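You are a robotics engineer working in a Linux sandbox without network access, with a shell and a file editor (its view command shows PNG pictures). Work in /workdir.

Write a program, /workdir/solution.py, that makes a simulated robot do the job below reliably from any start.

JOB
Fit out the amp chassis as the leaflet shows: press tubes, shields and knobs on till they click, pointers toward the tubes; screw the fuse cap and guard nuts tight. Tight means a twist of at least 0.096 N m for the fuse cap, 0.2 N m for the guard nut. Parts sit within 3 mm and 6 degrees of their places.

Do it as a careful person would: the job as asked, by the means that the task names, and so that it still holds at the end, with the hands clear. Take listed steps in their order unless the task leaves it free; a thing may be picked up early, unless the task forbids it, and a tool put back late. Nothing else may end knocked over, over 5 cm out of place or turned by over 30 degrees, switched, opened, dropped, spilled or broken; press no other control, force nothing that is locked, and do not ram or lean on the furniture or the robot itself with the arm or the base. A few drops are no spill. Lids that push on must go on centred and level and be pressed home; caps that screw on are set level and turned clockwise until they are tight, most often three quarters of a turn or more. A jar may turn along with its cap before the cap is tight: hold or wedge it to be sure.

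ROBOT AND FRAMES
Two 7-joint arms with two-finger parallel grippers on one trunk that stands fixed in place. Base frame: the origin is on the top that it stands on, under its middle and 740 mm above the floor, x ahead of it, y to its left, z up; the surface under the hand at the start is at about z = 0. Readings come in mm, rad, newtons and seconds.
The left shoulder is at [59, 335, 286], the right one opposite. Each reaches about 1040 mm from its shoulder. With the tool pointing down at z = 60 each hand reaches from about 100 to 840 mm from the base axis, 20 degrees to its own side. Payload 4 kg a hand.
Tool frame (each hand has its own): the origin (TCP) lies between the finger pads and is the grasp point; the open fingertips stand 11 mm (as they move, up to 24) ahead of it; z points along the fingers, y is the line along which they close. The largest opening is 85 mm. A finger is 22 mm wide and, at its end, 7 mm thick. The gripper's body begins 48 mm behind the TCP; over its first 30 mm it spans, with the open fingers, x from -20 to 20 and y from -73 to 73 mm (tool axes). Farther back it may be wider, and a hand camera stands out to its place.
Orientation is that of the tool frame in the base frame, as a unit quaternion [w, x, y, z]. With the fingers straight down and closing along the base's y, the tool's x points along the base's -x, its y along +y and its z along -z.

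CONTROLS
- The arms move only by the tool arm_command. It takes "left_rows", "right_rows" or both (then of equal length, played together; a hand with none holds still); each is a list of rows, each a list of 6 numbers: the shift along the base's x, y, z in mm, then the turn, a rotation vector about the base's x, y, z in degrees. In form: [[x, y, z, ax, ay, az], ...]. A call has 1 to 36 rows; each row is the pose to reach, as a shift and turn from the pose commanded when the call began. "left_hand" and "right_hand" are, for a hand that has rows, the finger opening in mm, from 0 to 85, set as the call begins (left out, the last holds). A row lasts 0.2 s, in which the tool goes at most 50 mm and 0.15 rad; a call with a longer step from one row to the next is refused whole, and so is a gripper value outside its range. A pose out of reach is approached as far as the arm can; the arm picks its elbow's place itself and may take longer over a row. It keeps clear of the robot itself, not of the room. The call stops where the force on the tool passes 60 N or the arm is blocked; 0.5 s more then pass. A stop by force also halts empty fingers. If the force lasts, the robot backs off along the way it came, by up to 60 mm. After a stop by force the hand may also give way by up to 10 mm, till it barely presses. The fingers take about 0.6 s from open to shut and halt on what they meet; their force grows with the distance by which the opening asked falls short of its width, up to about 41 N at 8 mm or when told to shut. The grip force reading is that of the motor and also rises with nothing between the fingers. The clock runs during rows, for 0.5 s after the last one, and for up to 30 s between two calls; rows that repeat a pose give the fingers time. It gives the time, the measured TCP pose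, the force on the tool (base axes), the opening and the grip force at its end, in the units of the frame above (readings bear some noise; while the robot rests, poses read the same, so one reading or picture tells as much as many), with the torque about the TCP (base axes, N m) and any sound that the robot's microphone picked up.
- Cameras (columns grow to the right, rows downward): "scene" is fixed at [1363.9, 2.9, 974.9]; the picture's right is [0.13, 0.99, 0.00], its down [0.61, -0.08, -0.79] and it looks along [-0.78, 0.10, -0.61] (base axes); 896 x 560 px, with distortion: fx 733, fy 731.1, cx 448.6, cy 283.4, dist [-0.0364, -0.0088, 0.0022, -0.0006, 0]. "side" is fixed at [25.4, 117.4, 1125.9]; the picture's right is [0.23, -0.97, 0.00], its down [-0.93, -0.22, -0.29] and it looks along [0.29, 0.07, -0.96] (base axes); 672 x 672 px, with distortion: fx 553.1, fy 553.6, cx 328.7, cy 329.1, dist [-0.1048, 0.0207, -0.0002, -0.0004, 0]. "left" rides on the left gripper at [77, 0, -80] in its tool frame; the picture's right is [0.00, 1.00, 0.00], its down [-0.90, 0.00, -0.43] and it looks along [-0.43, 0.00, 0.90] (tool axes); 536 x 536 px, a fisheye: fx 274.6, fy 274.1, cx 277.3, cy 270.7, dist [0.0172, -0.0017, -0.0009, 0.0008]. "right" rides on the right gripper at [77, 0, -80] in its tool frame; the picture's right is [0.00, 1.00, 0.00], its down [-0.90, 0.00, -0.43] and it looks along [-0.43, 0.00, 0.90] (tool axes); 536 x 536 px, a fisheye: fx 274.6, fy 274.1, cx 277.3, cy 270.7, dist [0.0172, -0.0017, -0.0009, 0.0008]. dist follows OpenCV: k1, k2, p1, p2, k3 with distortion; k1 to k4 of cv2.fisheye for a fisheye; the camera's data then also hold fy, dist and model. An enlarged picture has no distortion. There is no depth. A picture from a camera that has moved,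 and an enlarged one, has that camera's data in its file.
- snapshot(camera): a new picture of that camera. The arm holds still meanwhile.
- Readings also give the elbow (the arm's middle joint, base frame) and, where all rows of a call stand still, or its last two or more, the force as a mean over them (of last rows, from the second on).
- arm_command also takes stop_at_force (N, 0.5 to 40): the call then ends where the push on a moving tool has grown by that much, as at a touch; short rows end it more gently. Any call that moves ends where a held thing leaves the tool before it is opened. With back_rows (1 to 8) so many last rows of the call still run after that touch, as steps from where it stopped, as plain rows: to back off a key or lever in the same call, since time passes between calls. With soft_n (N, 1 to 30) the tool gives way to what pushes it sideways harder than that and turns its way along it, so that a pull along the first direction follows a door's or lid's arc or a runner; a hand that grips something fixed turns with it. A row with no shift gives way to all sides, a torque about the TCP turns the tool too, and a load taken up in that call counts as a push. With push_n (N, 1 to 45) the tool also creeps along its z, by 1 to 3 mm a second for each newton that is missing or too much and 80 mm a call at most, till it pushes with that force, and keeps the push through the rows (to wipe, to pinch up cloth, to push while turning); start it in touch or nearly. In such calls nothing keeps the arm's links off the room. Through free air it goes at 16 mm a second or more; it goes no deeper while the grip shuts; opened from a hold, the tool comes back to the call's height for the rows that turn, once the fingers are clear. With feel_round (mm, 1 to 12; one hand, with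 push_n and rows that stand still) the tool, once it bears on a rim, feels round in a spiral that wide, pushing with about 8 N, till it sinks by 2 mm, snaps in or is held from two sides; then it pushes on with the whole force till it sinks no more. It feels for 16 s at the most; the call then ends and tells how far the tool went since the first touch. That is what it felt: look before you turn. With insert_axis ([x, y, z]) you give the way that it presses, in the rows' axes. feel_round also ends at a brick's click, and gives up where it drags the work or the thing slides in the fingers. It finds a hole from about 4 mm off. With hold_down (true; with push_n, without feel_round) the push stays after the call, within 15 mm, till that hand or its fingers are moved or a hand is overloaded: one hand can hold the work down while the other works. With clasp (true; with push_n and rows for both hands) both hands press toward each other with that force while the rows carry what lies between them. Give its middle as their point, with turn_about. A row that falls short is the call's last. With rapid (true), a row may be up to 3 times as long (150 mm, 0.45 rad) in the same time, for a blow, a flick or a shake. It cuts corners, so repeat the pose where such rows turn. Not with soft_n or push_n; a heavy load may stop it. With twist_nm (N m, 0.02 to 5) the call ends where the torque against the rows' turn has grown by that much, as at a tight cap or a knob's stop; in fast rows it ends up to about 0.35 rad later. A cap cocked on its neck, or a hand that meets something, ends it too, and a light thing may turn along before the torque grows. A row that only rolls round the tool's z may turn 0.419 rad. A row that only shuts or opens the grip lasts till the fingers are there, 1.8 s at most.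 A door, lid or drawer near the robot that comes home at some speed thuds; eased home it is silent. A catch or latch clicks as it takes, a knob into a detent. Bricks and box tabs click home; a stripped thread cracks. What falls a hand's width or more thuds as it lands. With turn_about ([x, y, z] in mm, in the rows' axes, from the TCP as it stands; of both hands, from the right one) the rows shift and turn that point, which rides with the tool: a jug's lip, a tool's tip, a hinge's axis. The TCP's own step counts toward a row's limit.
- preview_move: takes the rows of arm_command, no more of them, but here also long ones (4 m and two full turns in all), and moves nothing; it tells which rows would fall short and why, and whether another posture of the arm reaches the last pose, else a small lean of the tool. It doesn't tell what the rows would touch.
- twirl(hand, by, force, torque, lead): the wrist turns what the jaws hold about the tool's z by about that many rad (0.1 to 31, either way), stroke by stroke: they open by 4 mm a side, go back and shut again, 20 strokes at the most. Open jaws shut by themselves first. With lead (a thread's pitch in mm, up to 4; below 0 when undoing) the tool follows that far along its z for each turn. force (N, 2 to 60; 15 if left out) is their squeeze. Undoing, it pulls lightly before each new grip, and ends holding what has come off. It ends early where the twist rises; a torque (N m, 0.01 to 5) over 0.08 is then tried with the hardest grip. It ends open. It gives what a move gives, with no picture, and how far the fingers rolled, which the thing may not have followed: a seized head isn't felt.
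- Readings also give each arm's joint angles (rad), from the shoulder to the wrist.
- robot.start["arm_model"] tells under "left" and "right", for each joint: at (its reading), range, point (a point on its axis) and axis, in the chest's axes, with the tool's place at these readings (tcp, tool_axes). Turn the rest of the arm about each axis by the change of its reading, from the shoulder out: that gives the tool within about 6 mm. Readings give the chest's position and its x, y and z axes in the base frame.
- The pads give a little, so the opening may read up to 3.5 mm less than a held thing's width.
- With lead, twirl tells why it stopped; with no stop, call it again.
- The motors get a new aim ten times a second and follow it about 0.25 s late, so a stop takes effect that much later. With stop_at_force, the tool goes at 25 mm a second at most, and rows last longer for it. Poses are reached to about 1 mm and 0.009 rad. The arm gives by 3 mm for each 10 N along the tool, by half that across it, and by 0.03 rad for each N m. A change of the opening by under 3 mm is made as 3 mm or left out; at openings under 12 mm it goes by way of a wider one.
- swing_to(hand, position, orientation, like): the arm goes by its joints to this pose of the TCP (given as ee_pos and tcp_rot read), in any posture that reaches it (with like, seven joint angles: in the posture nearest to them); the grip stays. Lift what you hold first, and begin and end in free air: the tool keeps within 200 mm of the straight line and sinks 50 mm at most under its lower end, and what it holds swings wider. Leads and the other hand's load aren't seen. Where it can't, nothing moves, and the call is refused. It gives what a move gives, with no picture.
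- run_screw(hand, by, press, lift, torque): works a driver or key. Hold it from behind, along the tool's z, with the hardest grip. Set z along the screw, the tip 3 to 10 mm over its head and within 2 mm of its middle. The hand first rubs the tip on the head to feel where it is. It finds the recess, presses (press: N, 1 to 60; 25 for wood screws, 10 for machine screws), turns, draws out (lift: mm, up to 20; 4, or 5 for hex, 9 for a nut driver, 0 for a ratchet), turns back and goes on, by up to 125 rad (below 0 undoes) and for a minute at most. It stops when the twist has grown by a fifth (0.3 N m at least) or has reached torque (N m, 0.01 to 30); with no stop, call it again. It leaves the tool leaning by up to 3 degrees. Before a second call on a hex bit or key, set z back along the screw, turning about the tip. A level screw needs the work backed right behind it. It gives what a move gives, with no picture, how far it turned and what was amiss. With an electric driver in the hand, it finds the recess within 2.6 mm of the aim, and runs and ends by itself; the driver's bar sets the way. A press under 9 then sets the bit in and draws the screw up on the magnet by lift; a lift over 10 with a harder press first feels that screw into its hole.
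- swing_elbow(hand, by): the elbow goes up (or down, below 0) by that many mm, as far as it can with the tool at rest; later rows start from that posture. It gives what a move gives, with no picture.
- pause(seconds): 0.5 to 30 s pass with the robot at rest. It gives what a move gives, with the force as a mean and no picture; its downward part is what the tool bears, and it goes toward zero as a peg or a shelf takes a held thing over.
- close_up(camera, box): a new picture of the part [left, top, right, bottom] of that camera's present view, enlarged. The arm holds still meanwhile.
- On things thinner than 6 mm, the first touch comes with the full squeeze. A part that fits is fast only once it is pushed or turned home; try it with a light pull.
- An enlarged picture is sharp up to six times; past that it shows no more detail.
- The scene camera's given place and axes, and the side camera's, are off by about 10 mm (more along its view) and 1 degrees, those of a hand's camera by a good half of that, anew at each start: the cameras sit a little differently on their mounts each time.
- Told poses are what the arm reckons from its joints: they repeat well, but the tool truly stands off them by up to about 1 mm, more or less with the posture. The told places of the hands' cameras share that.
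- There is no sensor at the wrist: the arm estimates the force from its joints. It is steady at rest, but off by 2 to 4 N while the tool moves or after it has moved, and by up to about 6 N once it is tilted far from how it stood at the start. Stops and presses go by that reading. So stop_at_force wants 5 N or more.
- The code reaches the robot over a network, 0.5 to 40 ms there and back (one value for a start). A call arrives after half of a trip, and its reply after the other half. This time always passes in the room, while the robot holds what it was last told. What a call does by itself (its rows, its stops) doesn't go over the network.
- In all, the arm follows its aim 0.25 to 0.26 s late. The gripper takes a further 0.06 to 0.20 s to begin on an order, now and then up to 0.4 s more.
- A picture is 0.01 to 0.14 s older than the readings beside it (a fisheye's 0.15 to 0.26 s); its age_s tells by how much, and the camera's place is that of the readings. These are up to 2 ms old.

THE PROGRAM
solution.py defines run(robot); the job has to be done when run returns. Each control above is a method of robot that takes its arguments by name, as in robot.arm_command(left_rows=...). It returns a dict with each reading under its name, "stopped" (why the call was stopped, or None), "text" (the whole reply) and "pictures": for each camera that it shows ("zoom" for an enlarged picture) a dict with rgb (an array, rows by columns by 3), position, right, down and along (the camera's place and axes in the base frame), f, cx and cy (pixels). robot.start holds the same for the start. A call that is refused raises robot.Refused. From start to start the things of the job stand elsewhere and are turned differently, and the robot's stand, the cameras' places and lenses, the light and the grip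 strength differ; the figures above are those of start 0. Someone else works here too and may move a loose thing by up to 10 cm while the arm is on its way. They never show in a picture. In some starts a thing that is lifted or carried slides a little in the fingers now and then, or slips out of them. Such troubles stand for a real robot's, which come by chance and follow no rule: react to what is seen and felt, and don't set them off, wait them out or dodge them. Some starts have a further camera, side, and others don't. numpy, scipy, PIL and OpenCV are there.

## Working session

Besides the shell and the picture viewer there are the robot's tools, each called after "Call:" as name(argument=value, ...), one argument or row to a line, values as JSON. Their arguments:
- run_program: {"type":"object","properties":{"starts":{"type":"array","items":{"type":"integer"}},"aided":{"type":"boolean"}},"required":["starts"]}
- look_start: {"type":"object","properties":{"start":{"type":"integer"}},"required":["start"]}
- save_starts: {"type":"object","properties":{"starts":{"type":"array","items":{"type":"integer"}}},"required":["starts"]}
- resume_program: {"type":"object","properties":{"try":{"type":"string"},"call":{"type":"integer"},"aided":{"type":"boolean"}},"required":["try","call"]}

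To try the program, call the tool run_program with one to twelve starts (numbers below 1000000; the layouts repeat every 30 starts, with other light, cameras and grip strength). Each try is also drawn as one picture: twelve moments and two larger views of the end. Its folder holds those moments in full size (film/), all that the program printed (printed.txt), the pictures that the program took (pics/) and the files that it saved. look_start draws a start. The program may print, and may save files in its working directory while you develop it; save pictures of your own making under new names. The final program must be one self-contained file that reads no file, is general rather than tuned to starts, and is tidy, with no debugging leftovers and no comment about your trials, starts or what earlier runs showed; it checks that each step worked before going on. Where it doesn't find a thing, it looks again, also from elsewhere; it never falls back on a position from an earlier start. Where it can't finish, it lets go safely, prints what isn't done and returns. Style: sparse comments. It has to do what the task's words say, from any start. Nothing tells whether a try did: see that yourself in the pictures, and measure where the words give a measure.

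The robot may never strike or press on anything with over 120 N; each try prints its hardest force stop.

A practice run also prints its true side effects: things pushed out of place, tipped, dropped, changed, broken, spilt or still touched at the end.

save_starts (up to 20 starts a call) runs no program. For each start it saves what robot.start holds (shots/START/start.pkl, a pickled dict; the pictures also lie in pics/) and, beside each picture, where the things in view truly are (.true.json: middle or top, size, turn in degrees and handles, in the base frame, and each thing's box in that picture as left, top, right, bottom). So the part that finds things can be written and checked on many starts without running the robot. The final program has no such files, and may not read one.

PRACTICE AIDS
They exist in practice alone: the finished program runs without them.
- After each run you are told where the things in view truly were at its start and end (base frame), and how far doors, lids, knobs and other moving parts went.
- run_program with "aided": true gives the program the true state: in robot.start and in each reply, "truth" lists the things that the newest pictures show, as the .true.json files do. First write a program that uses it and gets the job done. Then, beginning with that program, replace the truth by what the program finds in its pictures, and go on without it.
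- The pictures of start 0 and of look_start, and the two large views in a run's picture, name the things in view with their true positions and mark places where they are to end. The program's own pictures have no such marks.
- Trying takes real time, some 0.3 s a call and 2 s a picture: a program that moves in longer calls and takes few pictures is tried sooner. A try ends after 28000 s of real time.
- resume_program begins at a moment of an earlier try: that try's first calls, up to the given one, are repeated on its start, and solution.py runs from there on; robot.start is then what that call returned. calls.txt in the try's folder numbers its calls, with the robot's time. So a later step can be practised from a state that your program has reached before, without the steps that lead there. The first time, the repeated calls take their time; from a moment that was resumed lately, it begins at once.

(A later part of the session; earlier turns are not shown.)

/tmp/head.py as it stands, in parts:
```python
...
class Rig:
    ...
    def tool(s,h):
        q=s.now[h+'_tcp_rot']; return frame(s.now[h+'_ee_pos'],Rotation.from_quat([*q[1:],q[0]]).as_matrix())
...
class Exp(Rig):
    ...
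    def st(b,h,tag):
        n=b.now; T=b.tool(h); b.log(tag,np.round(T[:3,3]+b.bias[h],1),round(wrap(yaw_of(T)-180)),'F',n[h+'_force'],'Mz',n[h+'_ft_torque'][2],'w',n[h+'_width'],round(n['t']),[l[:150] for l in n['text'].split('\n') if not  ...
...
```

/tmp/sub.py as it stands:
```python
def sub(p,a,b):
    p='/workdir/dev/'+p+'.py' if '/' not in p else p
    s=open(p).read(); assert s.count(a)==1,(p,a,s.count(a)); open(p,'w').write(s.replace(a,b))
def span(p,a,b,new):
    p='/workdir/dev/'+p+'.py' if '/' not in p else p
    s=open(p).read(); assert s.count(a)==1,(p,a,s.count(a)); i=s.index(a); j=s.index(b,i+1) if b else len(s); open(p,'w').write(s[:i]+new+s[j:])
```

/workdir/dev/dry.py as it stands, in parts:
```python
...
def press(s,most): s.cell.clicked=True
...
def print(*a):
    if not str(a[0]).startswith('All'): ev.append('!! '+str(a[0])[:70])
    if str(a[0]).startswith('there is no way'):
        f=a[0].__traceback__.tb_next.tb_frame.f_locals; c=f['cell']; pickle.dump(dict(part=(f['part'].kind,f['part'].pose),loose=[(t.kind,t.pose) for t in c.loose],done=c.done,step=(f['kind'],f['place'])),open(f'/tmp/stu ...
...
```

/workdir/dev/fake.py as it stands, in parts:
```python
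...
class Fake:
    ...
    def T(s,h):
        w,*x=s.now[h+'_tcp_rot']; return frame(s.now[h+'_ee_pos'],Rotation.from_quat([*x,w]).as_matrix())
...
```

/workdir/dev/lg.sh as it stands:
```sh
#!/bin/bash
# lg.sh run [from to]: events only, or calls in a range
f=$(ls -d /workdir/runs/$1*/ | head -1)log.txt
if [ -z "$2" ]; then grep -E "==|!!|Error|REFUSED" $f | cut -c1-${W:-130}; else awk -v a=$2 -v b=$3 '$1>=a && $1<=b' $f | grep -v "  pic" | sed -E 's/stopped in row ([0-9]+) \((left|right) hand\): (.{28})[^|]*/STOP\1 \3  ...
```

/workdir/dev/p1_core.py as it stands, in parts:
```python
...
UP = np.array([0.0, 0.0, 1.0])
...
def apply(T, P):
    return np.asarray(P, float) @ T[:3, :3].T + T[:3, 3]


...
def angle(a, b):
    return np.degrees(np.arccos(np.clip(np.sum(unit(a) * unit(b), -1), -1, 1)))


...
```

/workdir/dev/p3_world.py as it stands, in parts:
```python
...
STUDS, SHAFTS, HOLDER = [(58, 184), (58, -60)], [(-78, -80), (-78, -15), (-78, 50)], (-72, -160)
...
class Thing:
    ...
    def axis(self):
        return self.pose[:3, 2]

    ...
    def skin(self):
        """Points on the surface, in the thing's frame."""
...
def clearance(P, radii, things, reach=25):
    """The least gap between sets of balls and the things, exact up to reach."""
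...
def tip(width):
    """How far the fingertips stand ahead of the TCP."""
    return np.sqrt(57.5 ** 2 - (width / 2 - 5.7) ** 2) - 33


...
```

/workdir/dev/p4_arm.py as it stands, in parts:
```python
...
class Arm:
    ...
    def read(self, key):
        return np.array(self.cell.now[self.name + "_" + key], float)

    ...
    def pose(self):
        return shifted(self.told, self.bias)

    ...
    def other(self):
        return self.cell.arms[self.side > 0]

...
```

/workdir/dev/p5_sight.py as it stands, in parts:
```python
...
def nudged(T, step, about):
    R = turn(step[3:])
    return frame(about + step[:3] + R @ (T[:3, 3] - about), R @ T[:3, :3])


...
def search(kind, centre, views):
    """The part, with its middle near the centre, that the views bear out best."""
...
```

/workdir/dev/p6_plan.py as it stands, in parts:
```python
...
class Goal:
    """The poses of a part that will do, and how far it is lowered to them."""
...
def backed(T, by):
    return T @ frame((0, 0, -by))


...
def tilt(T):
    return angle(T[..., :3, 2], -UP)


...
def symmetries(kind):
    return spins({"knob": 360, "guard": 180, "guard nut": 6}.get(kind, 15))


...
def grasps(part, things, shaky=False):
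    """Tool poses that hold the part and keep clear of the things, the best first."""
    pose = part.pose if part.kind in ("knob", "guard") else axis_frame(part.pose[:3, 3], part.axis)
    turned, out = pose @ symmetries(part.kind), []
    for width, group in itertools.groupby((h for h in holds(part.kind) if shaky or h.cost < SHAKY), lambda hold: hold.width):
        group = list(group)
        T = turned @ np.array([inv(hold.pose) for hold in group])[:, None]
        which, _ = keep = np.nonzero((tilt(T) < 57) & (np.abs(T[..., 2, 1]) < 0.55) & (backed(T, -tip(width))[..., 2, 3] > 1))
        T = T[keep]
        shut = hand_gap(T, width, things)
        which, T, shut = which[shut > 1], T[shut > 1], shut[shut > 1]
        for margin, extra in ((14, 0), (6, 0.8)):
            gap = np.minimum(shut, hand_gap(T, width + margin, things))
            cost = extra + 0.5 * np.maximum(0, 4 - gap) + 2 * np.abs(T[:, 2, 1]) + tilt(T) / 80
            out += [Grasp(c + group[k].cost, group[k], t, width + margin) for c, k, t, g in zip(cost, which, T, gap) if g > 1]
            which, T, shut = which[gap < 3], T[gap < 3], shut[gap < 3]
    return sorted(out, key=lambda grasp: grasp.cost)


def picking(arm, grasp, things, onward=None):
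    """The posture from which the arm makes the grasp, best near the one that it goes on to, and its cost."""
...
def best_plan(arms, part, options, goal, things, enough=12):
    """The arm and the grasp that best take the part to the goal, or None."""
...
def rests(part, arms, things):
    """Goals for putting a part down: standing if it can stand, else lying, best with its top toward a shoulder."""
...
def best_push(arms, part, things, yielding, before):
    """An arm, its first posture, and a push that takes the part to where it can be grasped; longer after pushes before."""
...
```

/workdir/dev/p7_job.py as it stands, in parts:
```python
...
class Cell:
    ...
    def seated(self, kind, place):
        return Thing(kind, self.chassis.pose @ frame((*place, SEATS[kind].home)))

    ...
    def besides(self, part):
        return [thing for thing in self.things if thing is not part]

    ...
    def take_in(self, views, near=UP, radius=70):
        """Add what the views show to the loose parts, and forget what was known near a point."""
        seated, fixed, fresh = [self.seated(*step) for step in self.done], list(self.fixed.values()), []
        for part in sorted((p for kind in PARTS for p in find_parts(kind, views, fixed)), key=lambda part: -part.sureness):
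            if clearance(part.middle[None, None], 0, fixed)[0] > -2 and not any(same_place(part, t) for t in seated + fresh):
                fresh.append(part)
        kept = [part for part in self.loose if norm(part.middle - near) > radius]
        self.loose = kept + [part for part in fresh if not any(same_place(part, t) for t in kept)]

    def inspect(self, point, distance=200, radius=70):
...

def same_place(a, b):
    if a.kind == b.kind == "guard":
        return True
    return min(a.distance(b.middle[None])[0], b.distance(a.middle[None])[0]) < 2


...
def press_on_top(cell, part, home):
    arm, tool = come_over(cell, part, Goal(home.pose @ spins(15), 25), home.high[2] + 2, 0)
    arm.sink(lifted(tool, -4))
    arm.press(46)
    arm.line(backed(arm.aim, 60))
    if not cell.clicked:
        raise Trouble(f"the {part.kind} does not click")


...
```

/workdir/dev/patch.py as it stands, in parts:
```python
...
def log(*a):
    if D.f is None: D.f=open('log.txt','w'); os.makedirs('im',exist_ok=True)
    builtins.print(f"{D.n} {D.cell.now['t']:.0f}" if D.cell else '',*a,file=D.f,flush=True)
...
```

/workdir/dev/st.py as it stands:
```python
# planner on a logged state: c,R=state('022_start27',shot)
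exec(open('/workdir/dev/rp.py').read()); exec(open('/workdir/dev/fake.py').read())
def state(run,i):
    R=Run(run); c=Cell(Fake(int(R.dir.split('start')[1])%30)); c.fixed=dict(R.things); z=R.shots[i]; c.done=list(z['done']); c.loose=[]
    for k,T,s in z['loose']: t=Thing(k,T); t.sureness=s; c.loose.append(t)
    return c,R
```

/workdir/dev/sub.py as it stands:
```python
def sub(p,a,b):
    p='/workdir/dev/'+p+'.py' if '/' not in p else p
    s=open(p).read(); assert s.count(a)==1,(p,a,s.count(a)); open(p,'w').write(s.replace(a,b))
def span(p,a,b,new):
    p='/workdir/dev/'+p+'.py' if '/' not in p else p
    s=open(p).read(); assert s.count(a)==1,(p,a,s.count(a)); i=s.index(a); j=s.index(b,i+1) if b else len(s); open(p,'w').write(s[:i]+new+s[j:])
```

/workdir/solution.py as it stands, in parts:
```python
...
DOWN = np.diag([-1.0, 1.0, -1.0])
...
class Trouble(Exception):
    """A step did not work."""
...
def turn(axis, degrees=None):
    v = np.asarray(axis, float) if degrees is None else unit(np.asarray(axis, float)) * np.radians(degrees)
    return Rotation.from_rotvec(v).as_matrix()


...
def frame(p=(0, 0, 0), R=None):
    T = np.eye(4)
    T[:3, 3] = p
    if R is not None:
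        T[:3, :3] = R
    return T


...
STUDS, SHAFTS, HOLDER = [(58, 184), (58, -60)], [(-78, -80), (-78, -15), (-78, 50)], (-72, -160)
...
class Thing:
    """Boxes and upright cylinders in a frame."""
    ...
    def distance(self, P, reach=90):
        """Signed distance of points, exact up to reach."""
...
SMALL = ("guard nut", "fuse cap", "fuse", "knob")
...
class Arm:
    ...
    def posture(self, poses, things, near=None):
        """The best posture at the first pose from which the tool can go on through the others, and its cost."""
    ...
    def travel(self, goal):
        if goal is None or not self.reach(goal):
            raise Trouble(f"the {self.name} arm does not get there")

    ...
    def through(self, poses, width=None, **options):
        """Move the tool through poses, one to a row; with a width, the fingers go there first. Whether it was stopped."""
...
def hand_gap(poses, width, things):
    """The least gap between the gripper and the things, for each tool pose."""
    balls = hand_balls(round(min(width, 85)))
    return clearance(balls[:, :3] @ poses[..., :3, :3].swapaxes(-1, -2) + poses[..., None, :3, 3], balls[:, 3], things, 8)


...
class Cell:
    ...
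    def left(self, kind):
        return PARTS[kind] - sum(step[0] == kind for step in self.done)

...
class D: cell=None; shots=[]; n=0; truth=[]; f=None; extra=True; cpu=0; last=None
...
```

```bash
cd /workdir; W=150 dev/lg.sh 022_start21 | awk '/install knob/{f=1} f' | head -50; grep -n -E "STOP|stopped" runs/022_start24/log.txt | grep -v "has grown\|grew\|touch" | cut -c1-260 | head -5; grep -h "stopped" runs/022_*/log.txt | sed -E 's/^[0-9]+ [0-9]+ +(arm_c|swing) [lr] ([a-z_]+ [a-z_]+).*stopped[^:]*: (.{40}).*/\2 \3/' | sed -E 's/[0-9]+/N/g' | sort | uniq -c | sort -rn | head -20
```

```text
849 2066 == install knob (-78, -80)
857 2084 == closer knob [ 247.7 -339.3   18.6] -> [ 254.3 -338.1   18.6] t0.0 err[-0.7 -1.1 -0.4] dt0.0 dyaw-0.8 s0.57
857 2084 == relocate knob
857 2084 == pick left slant0 w32 open46 tilt0 cost6.3 hold [-0.   3.  30.1]
877 2143 == relocated True
877 2143 == install knob (-78, -80)
888 2174 == closer knob [ 407.7 -368.6   21.6] -> [ 408.6 -373.2   18.6] t0.0 err[-1.4 -1.2 -0.4] dt0.0 dyaw-0.5 s0.62
888 2174 == pick right slant0 w11.2 open25.2 tilt0 cost2.4 hold [ 0.  0. 39.]
915 2222 == install knob (-78, -15)
922 2242 == closer knob [ 169.1 -384.6   10.6] -> [ 172.3 -382.1   10.6] t0.0 s0.65
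922 2242 == relocate knob
922 2242 == pick right slant30 w32 open46 tilt30 cost8.9 hold [-8.5 -3.  31.3]
936 2276 == relocated True
936 2276 == install knob (-78, -15)
942 2291 == closer knob [ 125.6 -276.8   10.6] -> [ 127.9 -274.4   10.6] t0.0 s0.53
942 2291 == relocate knob
942 2291 == pick right slant45 w32 open38 tilt45 cost11.3 hold [-9.5 -3.  29.6]
948 2309 !! the fingers missed the knob
948 2309 == install knob (-78, -15)
948 2309 == check [324.2 -31.4]
957 2325 == checked [324.2 -31.4]
965 2343 == closer knob [ 126.  -276.7   10.6] -> [ 127.8 -274.4   10.6] t0.0 s0.56
965 2343 == relocate knob
965 2343 == pick right slant52 w32 open38 tilt52 cost9.8 hold [-13.4  -3.   27. ]
979 2376 == relocated True
979 2376 == install knob (-78, -15)
979 2376 == check [324.2 -31.4]
987 2391 == checked [324.2 -31.4]
995 2414 == closer knob [ 130.4 -191.5   10.5] -> [ 127.4 -189.9   10.6] t0.0 s0.64
995 2414 == pick left slant0 w11.2 open25.2 tilt0 cost3.1 hold [ 0.  0. 39.]
1033 2502 == install knob (-78, 50)
1039 2515 == closer knob [ 130.5 -111.1   10.6] -> [ 126.7 -110.6   10.6] t0.0 s0.58
1039 2515 == pick left slant0 w11.2 open25.2 tilt0 cost3.3 hold [ 0.  0. 39.]
1075 2594 !! All parts are fitted.
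137:113 267    arm_c l insert sink [309.9 216.3 117.6] d [0.1 0.2 3.1] F [ 2.4  0.1 -0.6] Mz-0.15 w28.8 stopped in row 16 (left hand): the force on the tool changed by as much as was asked; the commanded pose now lies on the row's line, as far along as t | [31
138:114 268    arm_c l insert sink [310.  216.2 117.6] d [0.2 0.1 3.1] F [ 1.9 -0.1 -1.2] Mz0.00 w28.8 stopped in row 2 (left hand): the force on the tool changed by as much as was asked; the commanded pose now lies on the row's line, as far along as th | [310
169:142 314    arm_c l insert sink [309.3 268.2 117.5] d [-0.3  0.2  3. ] F [ 0.8  1.3 -0.4] Mz0.05 w28.8 stopped in row 16 (left hand): the force on the tool changed by as much as was asked; the commanded pose now lies on the row's line, as far along as t | [
170:143 315    arm_c l insert sink [309.5 268.2 117.5] d [-0.1  0.2  3. ] F [0.6 1.7 0.2] Mz0.01 w28.8 stopped in row 2 (left hand): the force on the tool changed by as much as was asked; the commanded pose now lies on the row's line, as far along as th | [309
200:170 371    arm_c l insert sink [302.2 149.4 124.1] d [ 0.4 -0.2  5. ] F [1.8 1.1 1.1] Mz0.28 w36.0 stopped in row 16 (left hand): the force on the tool changed by as much as was asked; the commanded pose now lies on the row's line, as far along as t | [310
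    337 insert sink the force on the tool changed by as much
     89 put_down sink the force on the tool changed by as much
     21 press_on_top sink the force on the tool changed by as much
     12 install insert it sank and bears again, or is held from
      5 N N TEXT ["left joints allow a turn about the tool's z of: [N.N, -N.N]", 'the left tool went since the first touch: [N.N, N.N, -N.N]', 'stopped in row N (left hand): it sank and bears again, or is held from two sides; the commanded pose is now the measured one']
      3 N N TEXT ["right joints allow a turn about the tool's z of: [N.N, -N.N]", 'the right tool went since the first touch: [-N.N, N.N, -N.N]', 'stopped in row N (right hand): it sank and bears again, or is held from two sides; the commanded pose is now the measured one']
      2 install pick the held thing left the tool; the comman
      1 put_down bring the held thing left the tool; the comman
      1 install press the force on the tool passed its limit a
      1 N N TEXT ["right joints allow a turn about the tool's z of: [N.N, -N.N]", 'the right tool went since the first touch: [-N.N, -N.N, -N.N]', 'stopped in row N (right hand): it sank and bears again, or is held from two sides; the commanded pose is now the measured one']
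      1 N N TEXT ["left joints allow a turn about the tool's z of: [N.N, -N.N]", 'the left tool went since the first touch: [N.N, -N.N, N.N]', 'stopped in row N (left hand): it sank and bears again, or is held from two sides; the commanded pose is now the measured one']
      1 N N TEXT ["left joints allow a turn about the tool's z of: [N.N, -N.N]", 'the left tool went since the first touch: [N.N, -N.N, -N.N]', 'stopped in row N (left hand): it sank and bears again, or is held from two sides; the commanded pose is now the measured one']
      1 N N TEXT ["left joints allow a turn about the tool's z of: [N.N, -N.N]", 'the left tool went since the first touch: [-N.N, N.N, -N.N]', 'stopped in row N (left hand): it sank and bears again, or is held from two sides; the commanded pose is now the measured one']
```

```bash
cd /workdir; cat dev/held.py | head -30; python3 dev/held.py '022*' | cut -c1-220 | tail -50
```

```text
# in-hand error after the lift and at the end of the carry: held.py RUNGLOB
import sys,glob,re
for f in sorted(glob.glob(f'/workdir/runs/{sys.argv[1]}/log.txt')):
    print('##',f.split('/')[3]); cur=None; out=[]
    for l in open(f):
        if '== pick' in l: cur=[l.split()[0],' '.join(l.split()[4:7]),re.search(r'hold (.*)',l).group(1)]; out.append(cur)
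        elif cur and 'err[' in l and '|' in l:
            e=re.search(r'err(\[.*?\]) dt(\S+)',l); w=re.search(r' w([\d.]+)',l).group(1); s=re.sub(r' +',' ',e.group(1))+e.group(2)+' w'+w
            if ' pick [' in l: cur[3:]=['lift '+s]
            elif ' bring [' in l and len(cur)<6: cur[4:]=[l.split()[4][:3]+' '+s]
            elif len(cur)==5: cur.append('')
        elif cur and '!!' in l: cur.append(l.split('!!')[1].strip()[4:40]); cur=None
    for c in out: print(*c)
818 right slant15 w6 [ 7.2  0.  44.5] lift [-0.3 -0.5 0.1]-1.0 w6.0 ins [-0.5 -0.6 -0.5]0.1 w6.0 
841 right slant15 w24.4 [ 3.5  0.  30.2] lift [-0.3 -1.1 0.2]0.0 w24.4 ins [-0. -0.5 -0.2]0.2 w24.4 
902 right slant0 w11.2 [ 0.  0. 39.]
936 right slant30 w32 [ 8.5 -3.  31.3]
983 right slant30 w32 [ 8.5 -3.  31.3] lift [-0.2 -1.1 0.4]0.2 w32.0 put [ 0.4 -0.7 -0.2]0.2 w32.0 
1003 right slant0 w11.2 [ 0.  0. 39.] lift [-1.3 -1.3 0.1]0.2 w12.4 ins [-0.1 0.2 0.2]-0.8 w12.4  parts are fitted.
## 022_start41
102 left slant30 w29.5 [-27.   0.  67.] lift [-1.6 -2.1 0.1]0.1 w28.8 ins [-0.7 -1.6 -0.2]0.4 w28.8 
127 left slant0 w29.5 [ 0.   0.  59.8] lift [-2.2 -2.2 0.3]0.2 w28.8 ins [-0.2 -1. 0.4]0.2 w28.8 
156 left slant45 w37.6 [-46.    0.   61.9] lift [-1. -0.4 -0.3]0.4 w36.0 ins [ 0.4 -2.8 1.8]-0.8 w36.0 
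194 right slant0 w46 [  0.    0.  111.8] lift [-0.6 -0.8 -0.5]0.3 w46.4 ins [ 0.8 -1.2 -1.2]0.2 w46.4 
216 right slant0 w25 [ 0.   0.  31.6] lift [ 0.5 -1.1 -0.1]0.1 w24.3 ins [ 0.6 -0.8 -0. ]0.1 w24.3 
325 right slant0 w25 [ 0.   0.  31.6] lift [-0.3 -0.8 0.6]0.1 w24.3 ins [ 0.4 -1.4 0.2]0.1 w24.3 
438 left slant90 w21 [23.   0.  20.8] lift [ 0.1 -1.6 -1.4]0.0 w20.8 put [-1.4 -1.3 -1.9]0.1 w20.8 
476 right slant90 w31.5 [47.   0.  20.1] lift [-0.8 -0.5 0.7]0.1 w31.7 put [ 0.1 0.3 -0.1]0.0 w31.2 
545 right slant60 w21 [11.3  0.  27.3] lift [-0. -1.6 -0.1]-0.1 w20.8 put [ 0.2 -0.7 0. ]-0.1 w20.8 
581 right slant75 w21 [-31.9   0.   29.3] lift [-0.2 -2.6 -0.6]-1.3 w21.1 put [-0.6 -1.8 -0.1]-1.1 w21.1 
613 left slant60 w21 [28.6  0.  37.3] lift [-1.5 -2.5 -0.2]-0.9 w20.3 ins [ 0.4 -2.7 0.6]-0.9 w20.3 
644 right slant60 w21 [28.6  0.  37.3] lift [-0.2 -1.2 0.4]-0.0 w20.3 ins [-0.1 -0.5 -0.1]0.2 w20.3 
682 right slant60 w21 [28.6  0.  37.3] lift [-1. -1.3 0.7]-1.0 w20.8 ins [-1.2 -0.6 -0.1]-1.0 w20.8 
715 right slant0 w31.5 [ 0.   0.  40.1] lift [ 0.4 -1.6 -0.1]0.0 w31.7 ins [-0.2 -0.8 -0.2]0.2 w31.7 
753 left slant30 w31.5 [14.5  0.  41.7] lift [ 0.3 -2.1 0.1]0.6 w31.2 ins [-0.3 -1.9 1.1]-0.8 w31.2 
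783 right slant90 w31.5 [-38.    0.   20.1] lift [ 0.2 -1.4 0.1]-0.0 w31.2 put [-0.2 -2. -0. ]-0.0 w31.2 
815 right slant60 w31.5 [32.9  0.  35.6] lift [ 0.5 -2. 0.4]-0.2 w31.2 ins [-0.2 -1.2 -1.5]0.2 w31.2 
851 right slant0 w6 [ 0.   0.  42.4] lift [ 0.3 -1.9 0.4]0.2 w6.1 ins [ 0.5 -1.7 -0.4]-0.6 w6.1 
873 right slant0 w24.4 [ 0.   0.  30.1] lift [-0.6 -1. -0.3]0.0 w24.0 ins [-0.5 -1.6 0.2]0.1 w24.0 
925 right slant0 w11.2 [ 0.  0. 39.]
959 left slant15 w32 [-3.5 -3.  29.6]
988 right slant0 w11.2 [ 0.  0. 39.]
1024 left slant0 w23 [ 0.   0.  26.7] lift [ 0.1 -2.3 0.1]0.1 w22.7 ins [-0.1 -2.4 -0.2]0.0 w22.7  parts are fitted.
## 022_start55
98 left slant0 w29.5 [ 0.   0.  59.8] lift [ 0.4 -0.3 0.4]-0.9 w28.8 ins [0.9 0.3 0.5]-0.8 w28.8 
126 left slant52 w32.6 [19.7  0.  35.4] lift [ 1.1 -0.3 0.1]0.4 w32.6 ins [ 1. -0.5 0.3]0.2 w32.6 
154 left slant60 w37.6 [-56.3   0.   48.5] lift [-0.4 0.1 -0.5]0.5 w35.5 ins [1.4 0.1 0.6]-0.7 w35.5 
185 right slant0 w46 [  0.    0.  117.8] lift [ 0.2 0. -1.2]0.4 w46.4 ins [ 1.3 0.4 -1. ]0.2 w46.4 
208 left slant0 w25 [ 0.   0.  31.6] lift [ 0.7 -0.2 0.5]1.7 w25.0 ins [0.1 0.2 0.3]-1.8 w25.0 
332 right slant0 w25 [ 0.   0.  31.6] lift [0. 0.2 0.1]-0.8 w25.0 ins [0.5 0.1 0. ]-0.9 w25.0 
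444 left slant0 w21 [ 0.   0.  44.3] lift [0.9 0.2 0.3]0.2 w20.8 ins [1. 0.6 0.7]0.1 w20.8 
472 left slant0 w21 [ 0.   0.  44.3] lift [-0.1 0. -0.1]0.0 w20.8 ins [ 1.1 -0.1 0.2]0.2 w20.8 
501 left slant0 w21 [ 0.   0.  44.3] lift [1.2 0.8 1. ]0.1 w20.8 ins [1.3 0.5 0.3]0.1 w20.8 
529 left slant60 w31.5 [32.9  0.  39.1] lift [-0.2 0.1 0.2]-0.0 w31.4 ins [0.9 0.3 0.2]0.1 w31.4 
558 left slant38 w31.5 [28.9  0.  53.7] lift [0.6 0.3 0.2]-0.0 w31.4 ins [0.4 0.1 0.5]-1.0 w31.4 
586 left slant110 w31.5 [35.7  0.   3.6] lift [ 0.4 -0.1 -0.2]0.2 w31.4 put [ 0.8 0.4 -0.2]-0.0 w31.4 
606 left slant60 w31.5 [32.9  0.  35.6] lift [-0.7 -0.4 0.4]-0.0 w31.4 ins [0.1 0.2 1.1]0.2 w31.4 
637 right slant0 w6 [ 0.   0.  42.4] lift [-0. 0.9 0.1]-0.9 w6.1 ins [0.4 0.4 0.2]0.2 w6.1 
659 right slant0 w24.4 [ 0.   0.  28.6] fingers missed the fuse cap
696 right slant0 w24.4 [ 0.   0.  30.6] lift [ 0.5 0.3 -0.2]0.2 w24.0 ins [ 0.8 -0.1 0.3]0.1 w24.0 
743 right slant0 w11.2 [ 0.  0. 39.]
792 right slant0 w11.2 [ 0.  0. 39.]
837 left slant0 w11.2 [ 0.  0. 39.] lift [ 0.2 -0.1 0.2]0.0 w12.5 ins [ 1.7 0.1 -0.4]0.3 w12.5  parts are fitted.
```

```bash
cd /workdir; export W=230; n=$(grep "passed its limit" runs/022_start24/log.txt | cut -d' ' -f1); dev/lg.sh 022_start24 $((n-10)) $((n+4)); for d in runs/022_*; do awk -v d=$(basename $d) '/== install/{k=$5" "$6} /== pick/{p=$5" "$6" "$7} /TEXT/{match($0,/first touch: [^]]*/); print d,$1,k,p,substr($0,RSTART,RLENGTH)}' $d/log.txt; done
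```

```text
165 352 l pick grip [411.1 513.7 33.6] d [ 0.1 0.1 -0. ] F [-1.2 0.8 0.4] Mz-0.13 w36.0 
166 356 l install pick [411.3 513.5 103.3] d [ 0.3 -0.1 -0.3] F [ 0. 0.5 -3.7] Mz-0.08 w36.0 | [406.8 527.5 86.9] t89.5 err[-0.2 -1.5 -0.1] dt0.5 
167 365 swing l insert bring [302.1 149.8 279.6] d [ 0.2 0.2 -0. ] F [ 2.5 2.4 -1.8] Mz0.22 w36.0 | [310.4 164.5 265.5] t0.0 err[-0.6 -0.5 1.5] dt-1.0 
168 367 swing l insert bring [301.2 149.8 149.3] d [-0.7 0.2 -0.3] F [ 0.8 0.7 -0.8] Mz0.24 w36.0 | [309.5 164.4 135.1] t0.2 err[-0.5 -0.6 1.1] dt-1.8 
170 371 l insert sink [302.2 149.4 124.1] d [ 0.4 -0.2 5. ] F [1.8 1.1 1.1] Mz0.28 w36.0 STOP16 the force on the tool change | [310.6 164.1 110. ] t0.0 err[-0.4 0.1 2. ] dt-1.0 
171 372 l insert sink [302.1 149.4 124. ] d [ 0.3 -0.2 4.9] F [2.3 2. 1.3] Mz0.17 w36.0 STOP3 the force on the tool change | [310.6 164. 109.9] t0.2 err[-0.4 0. 1.9] dt-0.8 
172 373 l install press [302.1 149.4 123.8] d [0. 0. 2.] F [1.9 2.1 5. ] Mz0.18 w36.0 | [310.6 164. 109.7] t0.2 err[-0.4 0. 1.7] dt-0.8 
173 374 l install press [302.1 149.5 123.5] d [0. 0.1 3.9] F [ 1.7 1.6 10. ] Mz0.24 w36.0 | [310.6 164.2 109.4] t0.2 err[-0.4 0.2 1.4] dt-0.8 
174 375 l install press [302.3 149.8 123.3] d [0.2 0.4 5.9] F [ 0.3 -0.8 16.1] Mz0.14 w36.0 | [310.9 164.5 109.3] t0.4 err[-0.1 0.5 1.3] dt-0.6 
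175 376 l install press [301.3 150.1 120.5] d [-0.8 0.7 5.3] F [ 2.5 2.3 -5.6] Mz-0.14 w35.7 heard: snap STOP2 the force on the tool passed | [309.6 164.5 106.1] t1.2 err[-1.4 -0.5 -0.9] dt1.2 
176 377 l install press [301.2 150.1 120.6] d [-0.1 0. 0.1] F [ 3. 1.6 -6.1] Mz0.10 w35.7 | [309.5 164.5 106.2] t1.1 err[-1.5 -0.5 -0.8] dt1.1 
177 378 l let_go grip [301.3 150.3 121.5] d [0. 0.2 1. ] F [ 3.1 0.1 -1.5] Mz0.35 w45.3 
178 380 l let_go let_go [275.9 105.6 152.2] d [0.2 0. 0.6] F [-1. 2.1 -0.9] Mz-0.16 w45.3 
179 380 == install guard (58, 62)
022_start19 112 power tube left slant60 w29.5 first touch: [-0.2, 0.9, -8.4
022_start19 614 preamp tube left slant60 w21 first touch: [4.0, 1.5, -9.9
022_start19 757 shield (-16, right slant60 w31.5 first touch: [-1.0, -1.5, 0.1
022_start19 790 shield (-16, left slant60 w31.5 first touch: [3.0, 1.9, -17.0
022_start19 915 knob (-78, left slant0 w11.2 first touch: [0.5, 1.1, -9.0
022_start19 959 knob (-78, left slant0 w11.2 first touch: [3.2, 1.8, -11.1
022_start20 211 power tube right slant45 w29.5 first touch: [-3.0, 3.9, -10.8
022_start21 663 shield (-16, right slant0 w31.5 first touch: [-1.6, 0.0, -14.1
022_start21 694 shield (-16, left slant38 w31.5 first touch: [2.1, -0.5, -15.6
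022_start23 332 guard nut right slant15 w25 first touch: [-0.7, -1.1, -9.2
022_start23 634 shield (-16, right slant60 w31.5 first touch: [-0.6, -1.9, -0.4
022_start26 710 shield (-16, left slant60 w31.5 first touch: [1.4, -1.2, 0.3
022_start28 105 power tube left slant60 w29.5 first touch: [2.1, 0.8, -11.9
022_start29 705 shield (-16, right slant60 w31.5 first touch: [-2.1, 1.1, -15.5
```

```bash
cd /workdir; cat > dev/snap.py <<'E'
# forces before each click: snap.py RUNPREFIX
import sys,re,glob
for f in sorted(glob.glob(f'/workdir/runs/{sys.argv[1]}*/log.txt')):
    out=[]; F=[]; top=0
    for l in open(f):
        if '== install' in l: k=l.split()[4][:3]; F=[]; top=0
        if '== top' in l: top=1
        m=re.search(r' (install|press_on_top|insert) (press|sink).*F \[(.*?)\]',l)
        if m:
            F.append(float(m[3].split()[2]))
            if 'snap' in l: out.append(f"{k}{'T'*top}{max(F[:-1]+[0]):.0f}/{F[-1]:.0f}")
    print(f.split('/')[-2][4:],*out)
E
python3 dev/snap.py 022
```

```text
start19 pow8/11 pow21/22 rec10/12 pre19/24 pre21/25 pre9/12 shiT31/34 shi20/22 shiT31/35 kno21/23 kno28/30 knoT32/34
start20 pow12/16 pow20/21 rec19/24 pre27/28 pre25/27 pre23/27 shi33/32 shi20/22 shi23/26 kno33/36 kno19/25 kno28/32
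start21 pow10/13 pow19/23 rec16/20 pre20/23 pre25/28 pre10/12 shi16/20 shi16/19 shi16/19 kno17/23 kno18/22 kno15/18
start22 pow10/11 pow25/27 rec21/24 pre13/16 pre24/26 pre17/22 shiT34/33 shi19/23 shi17/20 kno28/30 kno26/32 kno24/31
start23 pow13/16 pow14/18 rec12/13 pre19/25 pre20/22 pre11/16 shi26/27 shi24/30 shiT30/34 kno30/34 kno22/28 knoT31/34
start24 pow20/26 pow13/17 rec16/-6 pre18/25 pre10/13 pre9/12 shi27/29 shi14/19 shiT25/33 kno18/25 kno16/20 kno26/30
start26 pow20/24 pow13/18 rec17/22 pre20/23 pre21/24 pre10/15 shi18/20 shi29/32 shi17/21 kno19/22 kno18/21 kno17/22
start27 pow9/10 pow23/28 rec16/20 pre12/17 pre12/18 pre17/20 shi28/30 shi33/34 shiT28/26 kno22/25 kno23/25
start28 pow21/23 pow12/13 rec13/16 pre21/24 pre11/16 pre11/14 shi25/26 shi20/23 shiT28/31 knoT31/35 knoT32/31 knoT26/28
start29 pow12/15 pow9/12 rec12/16 pre21/25 pre14/16 pre16/19 shi13/18 shiT33/37 shiT32/31 kno24/32 knoT37/39 knoT36/38
start41 pow6/9 pow15/19 rec14/17 pre18/20 pre16/19 pre10/13 shi20/25 shi9/15 shi28/31 kno23/30 kno30/33 knoT29/30
start55 pow14/17 pow14/17 rec6/10 pre9/12 pre17/22 pre21/27 shi28/32 shi16/19 shi22/29 knoT30/28 kno20/23 kno18/24
```

```bash
cd /workdir; cat dev/x2.py; grep END runs/020_*/log.txt | grep -E "knob|fuse|nut" | awk '{print $1,$4,$5,$(NF-2),$(NF-1)}' | sed 's/runs.020_start//; s/.log.txt:[0-9]*//' | tr '\n' ';'
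```

```text
D.extra=False
def tr(kind): return [t for t in D.truth if _NAME.get(t['name'])==kind]
def knob_state(cell,home,tag):
    V=cell.arm_near(home.middle).look([home.middle]*3,200); V=[v.suited('knob') for v in V]
    P=[fit(Thing('knob',home.pose@flat_frame(0,0,y)),V,vec(1,1,4,.01,.01,1),reaches=(6,5,4,3,3)) for y in range(0,360,30)]; p=max(P,key=lambda p:p.sureness); off=inv(home.pose)@p.pose
    log('X',tag,'yaw',round(yaw_of(off),1),'z',round(off[2,3],1),f's{p.sureness:.2f}',[(t['centre'],t['yaw']) for t in tr('knob')]); return p
def knob_test(cell,place,offset,pull):
    seat,home=SEATS['knob'],cell.seated('knob',place); c=np.array(tr('knob')[0]['centre'])
    goal=Goal(home.pose@flat_frame(0,0,offset)@symmetries('knob'),seat.over-seat.home,seat.slant)
    for part in [p for p in cell.likely('knob') if norm(p.middle-c)>15 and p.middle[2]<40]:
        if (part:=cell.closer(part)) and (plan:=best_plan(cell.arms,part,cell.grasps(part),goal,cell.besides(part))): break
    else: return log('X no plan')
    pick(cell,plan); insert(cell,plan.arm,'knob',goal); plan.arm.press(28); log('X pressed',offset,cell.clicked,plan.arm.load[2,3]); let_go(plan.arm)
    if not cell.clicked:
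        try: press_on_top(cell,part,home)
        except Trouble: pass
        log('X top',offset,cell.clicked)
    p=knob_state(cell,home,f'after {offset}'); y=yaw_of(inv(home.pose)@p.pose); part.pose=p.pose
    arm,tool=come_over(cell,part,Goal(home.pose@flat_frame(0,0,y)@spins(180),30),13.5,11.2); arm.line(tool,step=3,stop_at_force=8); arm.grip(0); o=[]
    G=Goal(home.pose[None]); cell.clicked=False
    for k in range(1,5):
        by=np.clip(y,-60,60)*k/4; arm.line(G.rolled(tool,by)); o.append(f"{by:.0f}:{arm.read('ft_torque')[2]:.2f} w{arm.width}")
        if abs(arm.read('ft_torque')[2])>.5: break
    log('X turned',o,cell.clicked)
    if pull:
        o=[]
        for k in range(8): arm.line(lifted(arm.aim,2),step=1); o.append(f"{arm.pose[2,3]-tool[2,3]:.1f}:{arm.read('force')[2]:.0f} w{arm.width}")
        log('X pulled',o); arm.line(lifted(arm.aim,-14),step=2,stop_at_force=8)
    let_go(arm,24); knob_state(cell,home,'end')
def blind(cell,kind,k):
    t=tr(kind)[k]; c=np.array(t['centre'],float); cell.loose=[p for p in cell.loose if norm(p.middle-c)>14 and getattr(p,'tag',None)!=(kind,k)]; th=cell.things; w=30 if kind=='fuse' and t['tilt']<20 else 50
    T=np.array([frame(c+UP*(tip(20)+dz),turn(UP,y)@DOWN) for dz in (-7,-4,-1.5,2,6) for y in range(0,360,15)]); gap=np.minimum(hand_gap(T,w,th),hand_gap(T,15,th)+.5)
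    arm=cell.arm_near(c)
    for arm,i in itertools.product((arm,arm.other),np.argsort(np.arange(len(T))//24+cell.rng.random(len(T)))):
        if gap[i]>1.5 and (q:=arm.posture([backed(T[i],60),T[i]],th+arm.other.aside)[0]) is not None: break
    else: raise Trouble('no blind grasp')
    cell.make_way(arm); arm.grip(w); arm.travel(q); arm.picture(c,80); arm.line(T[i],step=4,stop_at_force=8); arm.grip(0); got=arm.width>2.5; arm.line(backed(arm.aim,60),step=12)
    if not got: raise Trouble('blind miss')
    return arm
def drop(cell,arm,zone):
    rng,th=cell.rng,cell.things
    for n in range(600):
        R=turn(UP,rng.uniform(0,360))@turn(np.r_[rng.normal(size=2),0],rng.uniform(35-n/20,72))@DOWN; T=frame(zone+np.r_[rng.uniform(-45,45,2),rng.uniform(25,60)]-R[:,2]*18,R)
        if hand_gap(T[None],50,th)[0]>7 and (q:=arm.posture([T],th+arm.other.aside)[0]) is not None and np.abs(q-arm.q).max()<1.4+n/100: break
    else: raise Trouble('no drop')
    arm.travel(q); arm.through([arm.aim]*6,50)
def note(cell,kind,k):
    t=tr(kind)[k]; p=Thing(kind,frame(np.array(t['centre'])-UP*8),[post(0,20,16)]); p.tag=kind,k; p.sureness=1; cell.loose.append(p); log('X lies',kind,t['centre'],t['tilt'],t['yaw']); return np.array(t['centre'],float)
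def run(robot):
    cell=Cell(robot); cell.rng=rng=np.random.default_rng(int(abs(cell.arms[0].lens['f'])*1000))
    try:
        cell.survey(); offs=[(9,180),(20,-90),(45,-14)][rng.integers(3)]
        for place,offset,pull in zip(SHAFTS[::2],offs,(0,1)):
            try: recover(cell); knob_test(cell,place,offset,pull)
            except Trouble as e: print(e)
        try: recover(cell)
        except Trouble as e: print(e)
        series=[('knob',0),('guard nut',0),('knob',0),('fuse cap',0),('guard nut',1),('knob',0),('fuse',0)]; bad=collections.Counter()
        for n in range(60):
            if cell.now['t']>2500: break
            if n%7==0:
                ch=cell.chassis; probe=Thing('knob',frame(ch.middle+np.r_[rng.uniform(-150,150),rng.uniform(-420,200),0])); S=free_spots(probe.middle,35,cell.arms,cell.things)
                zone=apply(ch.pose,(-55,rng.uniform(-10,120),DECK)) if n==14 else S[rng.integers(3)]
            kind,k=series[n%7]
            if bad[kind,k]>1: continue
            try:
                arm=blind(cell,kind,k); drop(cell,arm,zone)
            except Trouble as e: print(e); bad[kind,k]+=1
            try:
                c=note(cell,kind,k); arm=cell.arm_near(c)
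                if c[2]>-20: V=arm.look([c]*2,200); arm.look([c],rng.choice([170,200,300]),V)
            except Trouble as e: print(e)
    except Exception: log(traceback.format_exc())
    dump()
```

```bash
cd /workdir/dev; python3 - <<'E'
exec(open('/workdir/dev/sub.py').read())
sub('p7_job','arm.press(46)','arm.press(52)')
sub('p6_plan','''    turned, out = pose @ symmetries(part.kind), []
''','''    turned, out = pose @ symmetries(part.kind), []
    # A knob that has tumbled turns into line as the pads close on it.
    if part.kind == "knob" and part.axis[2] < 0.5 and abs(pose[2, 0]) < 0.35:
        turned = np.array([pose, nudged(pose, np.r_[0, 0, 0, np.cross(UP, pose[:3, 0]) * pose[2, 0]], part.middle)])
''')
sub('p7_job','''        self.loose = kept + [part for part in fresh if not any(same_place(part, t) for t in kept)]
''','''        fresh = [part for part in fresh if not any(same_place(part, t) for t in kept)]
        self.loose = kept + [part for part in fresh if borne(part, fixed + seated + kept + fresh)]
''')
sub('p7_job','''def same_place(a, b):''','''def borne(part, things):
    """Whether something is near enough to a part to bear it."""
    return clearance(apply(part.pose, part.skin())[None], 0, [t for t in things if t is not part])[0] < 9


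def same_place(a, b):''')
E
cat > /tmp/a.py <<'E'
exec(open('/workdir/dev/st.py').read())
c,R=state('022_start27',-1)
part=[p for p in c.loose if p.kind=='knob'][0]; T=c.besides(part)
G=grasps(part,T); print(len(G), collections.Counter((g.hold.width,g.hold.slant) for g in G))
for g in G[:8]: print(g.hold.slant,round(tilt(g.tool)),g.tool[2,1].round(2),backed(g.tool,-tip(32))[2,3].round(1),g.opening,[picking(a,g,T+a.other.aside)[1] for a in c.arms])
c.loose=[part]; home=c.seated('knob',SHAFTS[2]); goal=Goal(home.pose@symmetries('knob'),27,30)
for rest in rests(part,c.arms,T):
    p=best_plan(c.arms,part,G,rest,T,6); print(rest.poses[0][:3,3],angle(rest.poses[0][:3,2],UP),p and (p.arm.name,p.grasp.hold.slant,p.cost))
print(best_push(c.arms,part,T,(),0))
E
python3 /tmp/a.py
```

```text
20 Counter({(32, 110): 10, (32, 135): 10})
110 14 0.01 6.0 46 [inf, inf]
110 14 0.01 8.0 46 [inf, inf]
135 11 -0.01 6.0 46 [inf, inf]
135 11 0.01 6.0 46 [inf, inf]
110 14 -0.01 4.6 46 [inf, inf]
110 14 0.01 4.6 46 [inf, inf]
135 11 -0.01 4.0 46 [inf, inf]
135 11 0.01 4.0 46 [inf, inf]
[ 350.  -434.5    8. ] 0.00011459665254114654 None
[ 130.  -174.5    0. ] 0.00011459665254114654 None
[ 170.  -574.5    0. ] 0.00011459665254114654 None
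[150.  -14.5   0. ] 0.00011459665254114654 None
[150.   85.5   0. ] 0.00011459665254114654 None
[470.  145.5   0. ] 0.00011459665254114654 None
[ 359.9 -437.9   19.5] 89.99999999990999 None
[ 134.2 -164.9   11.5] 89.99999999990999 None
[ 174.4 -584.1   11.5] 89.99999999990999 None
[152.9  -4.4  11.5] 89.99999999990999 None
[153.6  75.6  11.5] 89.99999999990999 None
[479.5 141.1  11.5] 89.99999999990999 None
[ 359.  -429.1   19.5] 89.99999999990999 None
[ 125.4 -165.1   11.5] 89.99999999990999 None
[ 180.1 -577.3   11.5] 89.99999999990999 None
[144.1  -5.9  11.5] 89.99999999990999 None
[159.9  81.9  11.5] 89.99999999990999 None
[479.5 149.9  11.5] 89.99999999990999 None
[ 353.8 -444.3   19.5] 89.99999999990999 None
[ 140.1 -171.6   11.5] 89.99999999990999 None
[ 165.5 -584.1   11.5] 89.99999999990999 None
[159.6 -10.3  11.5] 89.99999999990999 None
[144.8  76.4  11.5] 89.99999999990999 None
[472.8 135.3  11.5] 89.99999999990999 None
[ 351.6 -424.2   19.5] 89.99999999990999 None
[ 119.8 -172.    11.5] 89.99999999990999 None
[ 178.6 -568.5   11.5] 89.99999999990999 None
[139.6 -13.5  11.5] 89.99999999990999 None
[159.1  90.7  11.5] 89.99999999990999 None
[472.7 155.6  11.5] 89.99999999990999 None
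[ 344.9 -443.7   19.5] 89.99999999990999 None
[ 138.7 -180.4   11.5] 89.99999999990999 None
[ 159.9 -577.2   11.5] 89.99999999990999 None
[159.4 -19.1  11.5] 89.99999999990999 None
[139.7  83.6  11.5] 89.99999999990999 None
[464.  136.8  11.5] 89.99999999990999 None
(<__main__.Arm object at 0x7f8c288a9550>, array([ 1.3,  1.2, -0. ,  0.5, -0.3,  1.2,  0.2]), array([[   0.2,   -1. ,   -0.2,  200.8],
       [  -0.9,   -0.1,   -0.3, -447.9],
       [   0.2,    0.2,   -0.9,   34.3],
       [   0. ,    0. ,    0. ,    1. ]]), array([-16.2,  79.4,   0. ]), np.False_)
```

```bash
cd /workdir/dev; cat > x3.py <<'E'
# recovery practice: drop each small part once on the way, and skip the tubes and shields
D.extra=False; D.drops=collections.Counter()
_insert=insert
def insert(cell,arm,kind,goal):
    rng,th=cell.rng,cell.things; key=kind,len(cell.done)
    if kind in SMALL and not D.drops[key] and not (kind=='guard nut' and cell.left(kind)==2):
        D.drops[key]+=1
        for n in range(900):
            s=rng.uniform(.1,.9); zone=(1-s)*arm.pose[:3,3]+s*goal.poses[0,:3,3]+np.r_[rng.uniform(-40,40,2),0]; zone[2]=0
            while min(t.distance(zone[None])[0] for t in th)<1: zone[2]+=2
            R=turn(UP,rng.uniform(0,360))@turn(np.r_[rng.normal(size=2),0],rng.uniform(40-n/30,72))@DOWN; T=frame(zone+UP*rng.uniform(30,70),R)@frame(-apply(arm.in_hand,(0,0,10)))
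            if zone[2]<60 and hand_gap(T[None],50,th)[0]>7 and (q:=arm.posture([T],th+arm.other.aside)[0]) is not None and np.abs(q-arm.q).max()<1.4+n/100: break
        arm.travel(q); cell.lost,arm.held=Thing(kind,arm.load),None; arm.through([arm.aim]*6,50)
        raise Trouble(f'DROPPED {kind} at {cell.lost.middle}')
    _insert(cell,arm,kind,goal)
_carry2=_carry
def carry_out(c,step):
    if not D.drops: c.rng=np.random.default_rng(int(abs(c.arms[0].lens['f'])*1000))
    if step[0] in('power tube','rectifier','preamp tube','shield') or step==('guard nut',STUDS[0]): c.skipped=1; return True
    if step[0]=='guard nut': c.done.append(('guard nut',STUDS[0])); c.done.pop(); D.drops['x']=0
    if c.now['t']<4500: log('X step',step,_carry2(c,step))
    return True
E
sed -i "s/ and not (kind=='guard nut' and cell.left(kind)==2)//; /c.done.append(('guard nut'/d" x3.py; cat x3.py | tail -8; python3 build.py ../net3.pkl 20 dev x3.py; cd ..; python3 -c "import ast;ast.parse(open('solution.py').read())"
```

```text
        raise Trouble(f'DROPPED {kind} at {cell.lost.middle}')
    _insert(cell,arm,kind,goal)
_carry2=_carry
def carry_out(c,step):
    if not D.drops: c.rng=np.random.default_rng(int(abs(c.arms[0].lens['f'])*1000))
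    if step[0] in('power tube','rectifier','preamp tube','shield') or step==('guard nut',STUDS[0]): c.skipped=1; return True
    if c.now['t']<4500: log('X step',step,_carry2(c,step))
    return True
88070 178241
```

```bash
cd /workdir/dev; sed -i "s/ or step==('guard nut',STUDS\[0\])//; s/c.now\['t'\]<4500/c.now['t']<4300/" x3.py; python3 build.py ../net3.pkl 20 dev x3.py; cd ..; python3 -c "import ast;ast.parse(open('solution.py').read())"; tail -5 solution.py
```

```text
88070 178209
def carry_out(c,step):
    if not D.drops: c.rng=np.random.default_rng(int(abs(c.arms[0].lens['f'])*1000))
    if step[0] in('power tube','rectifier','preamp tube','shield'): c.skipped=1; return True
    if c.now['t']<4300: log('X step',step,_carry2(c,step))
    return True
```

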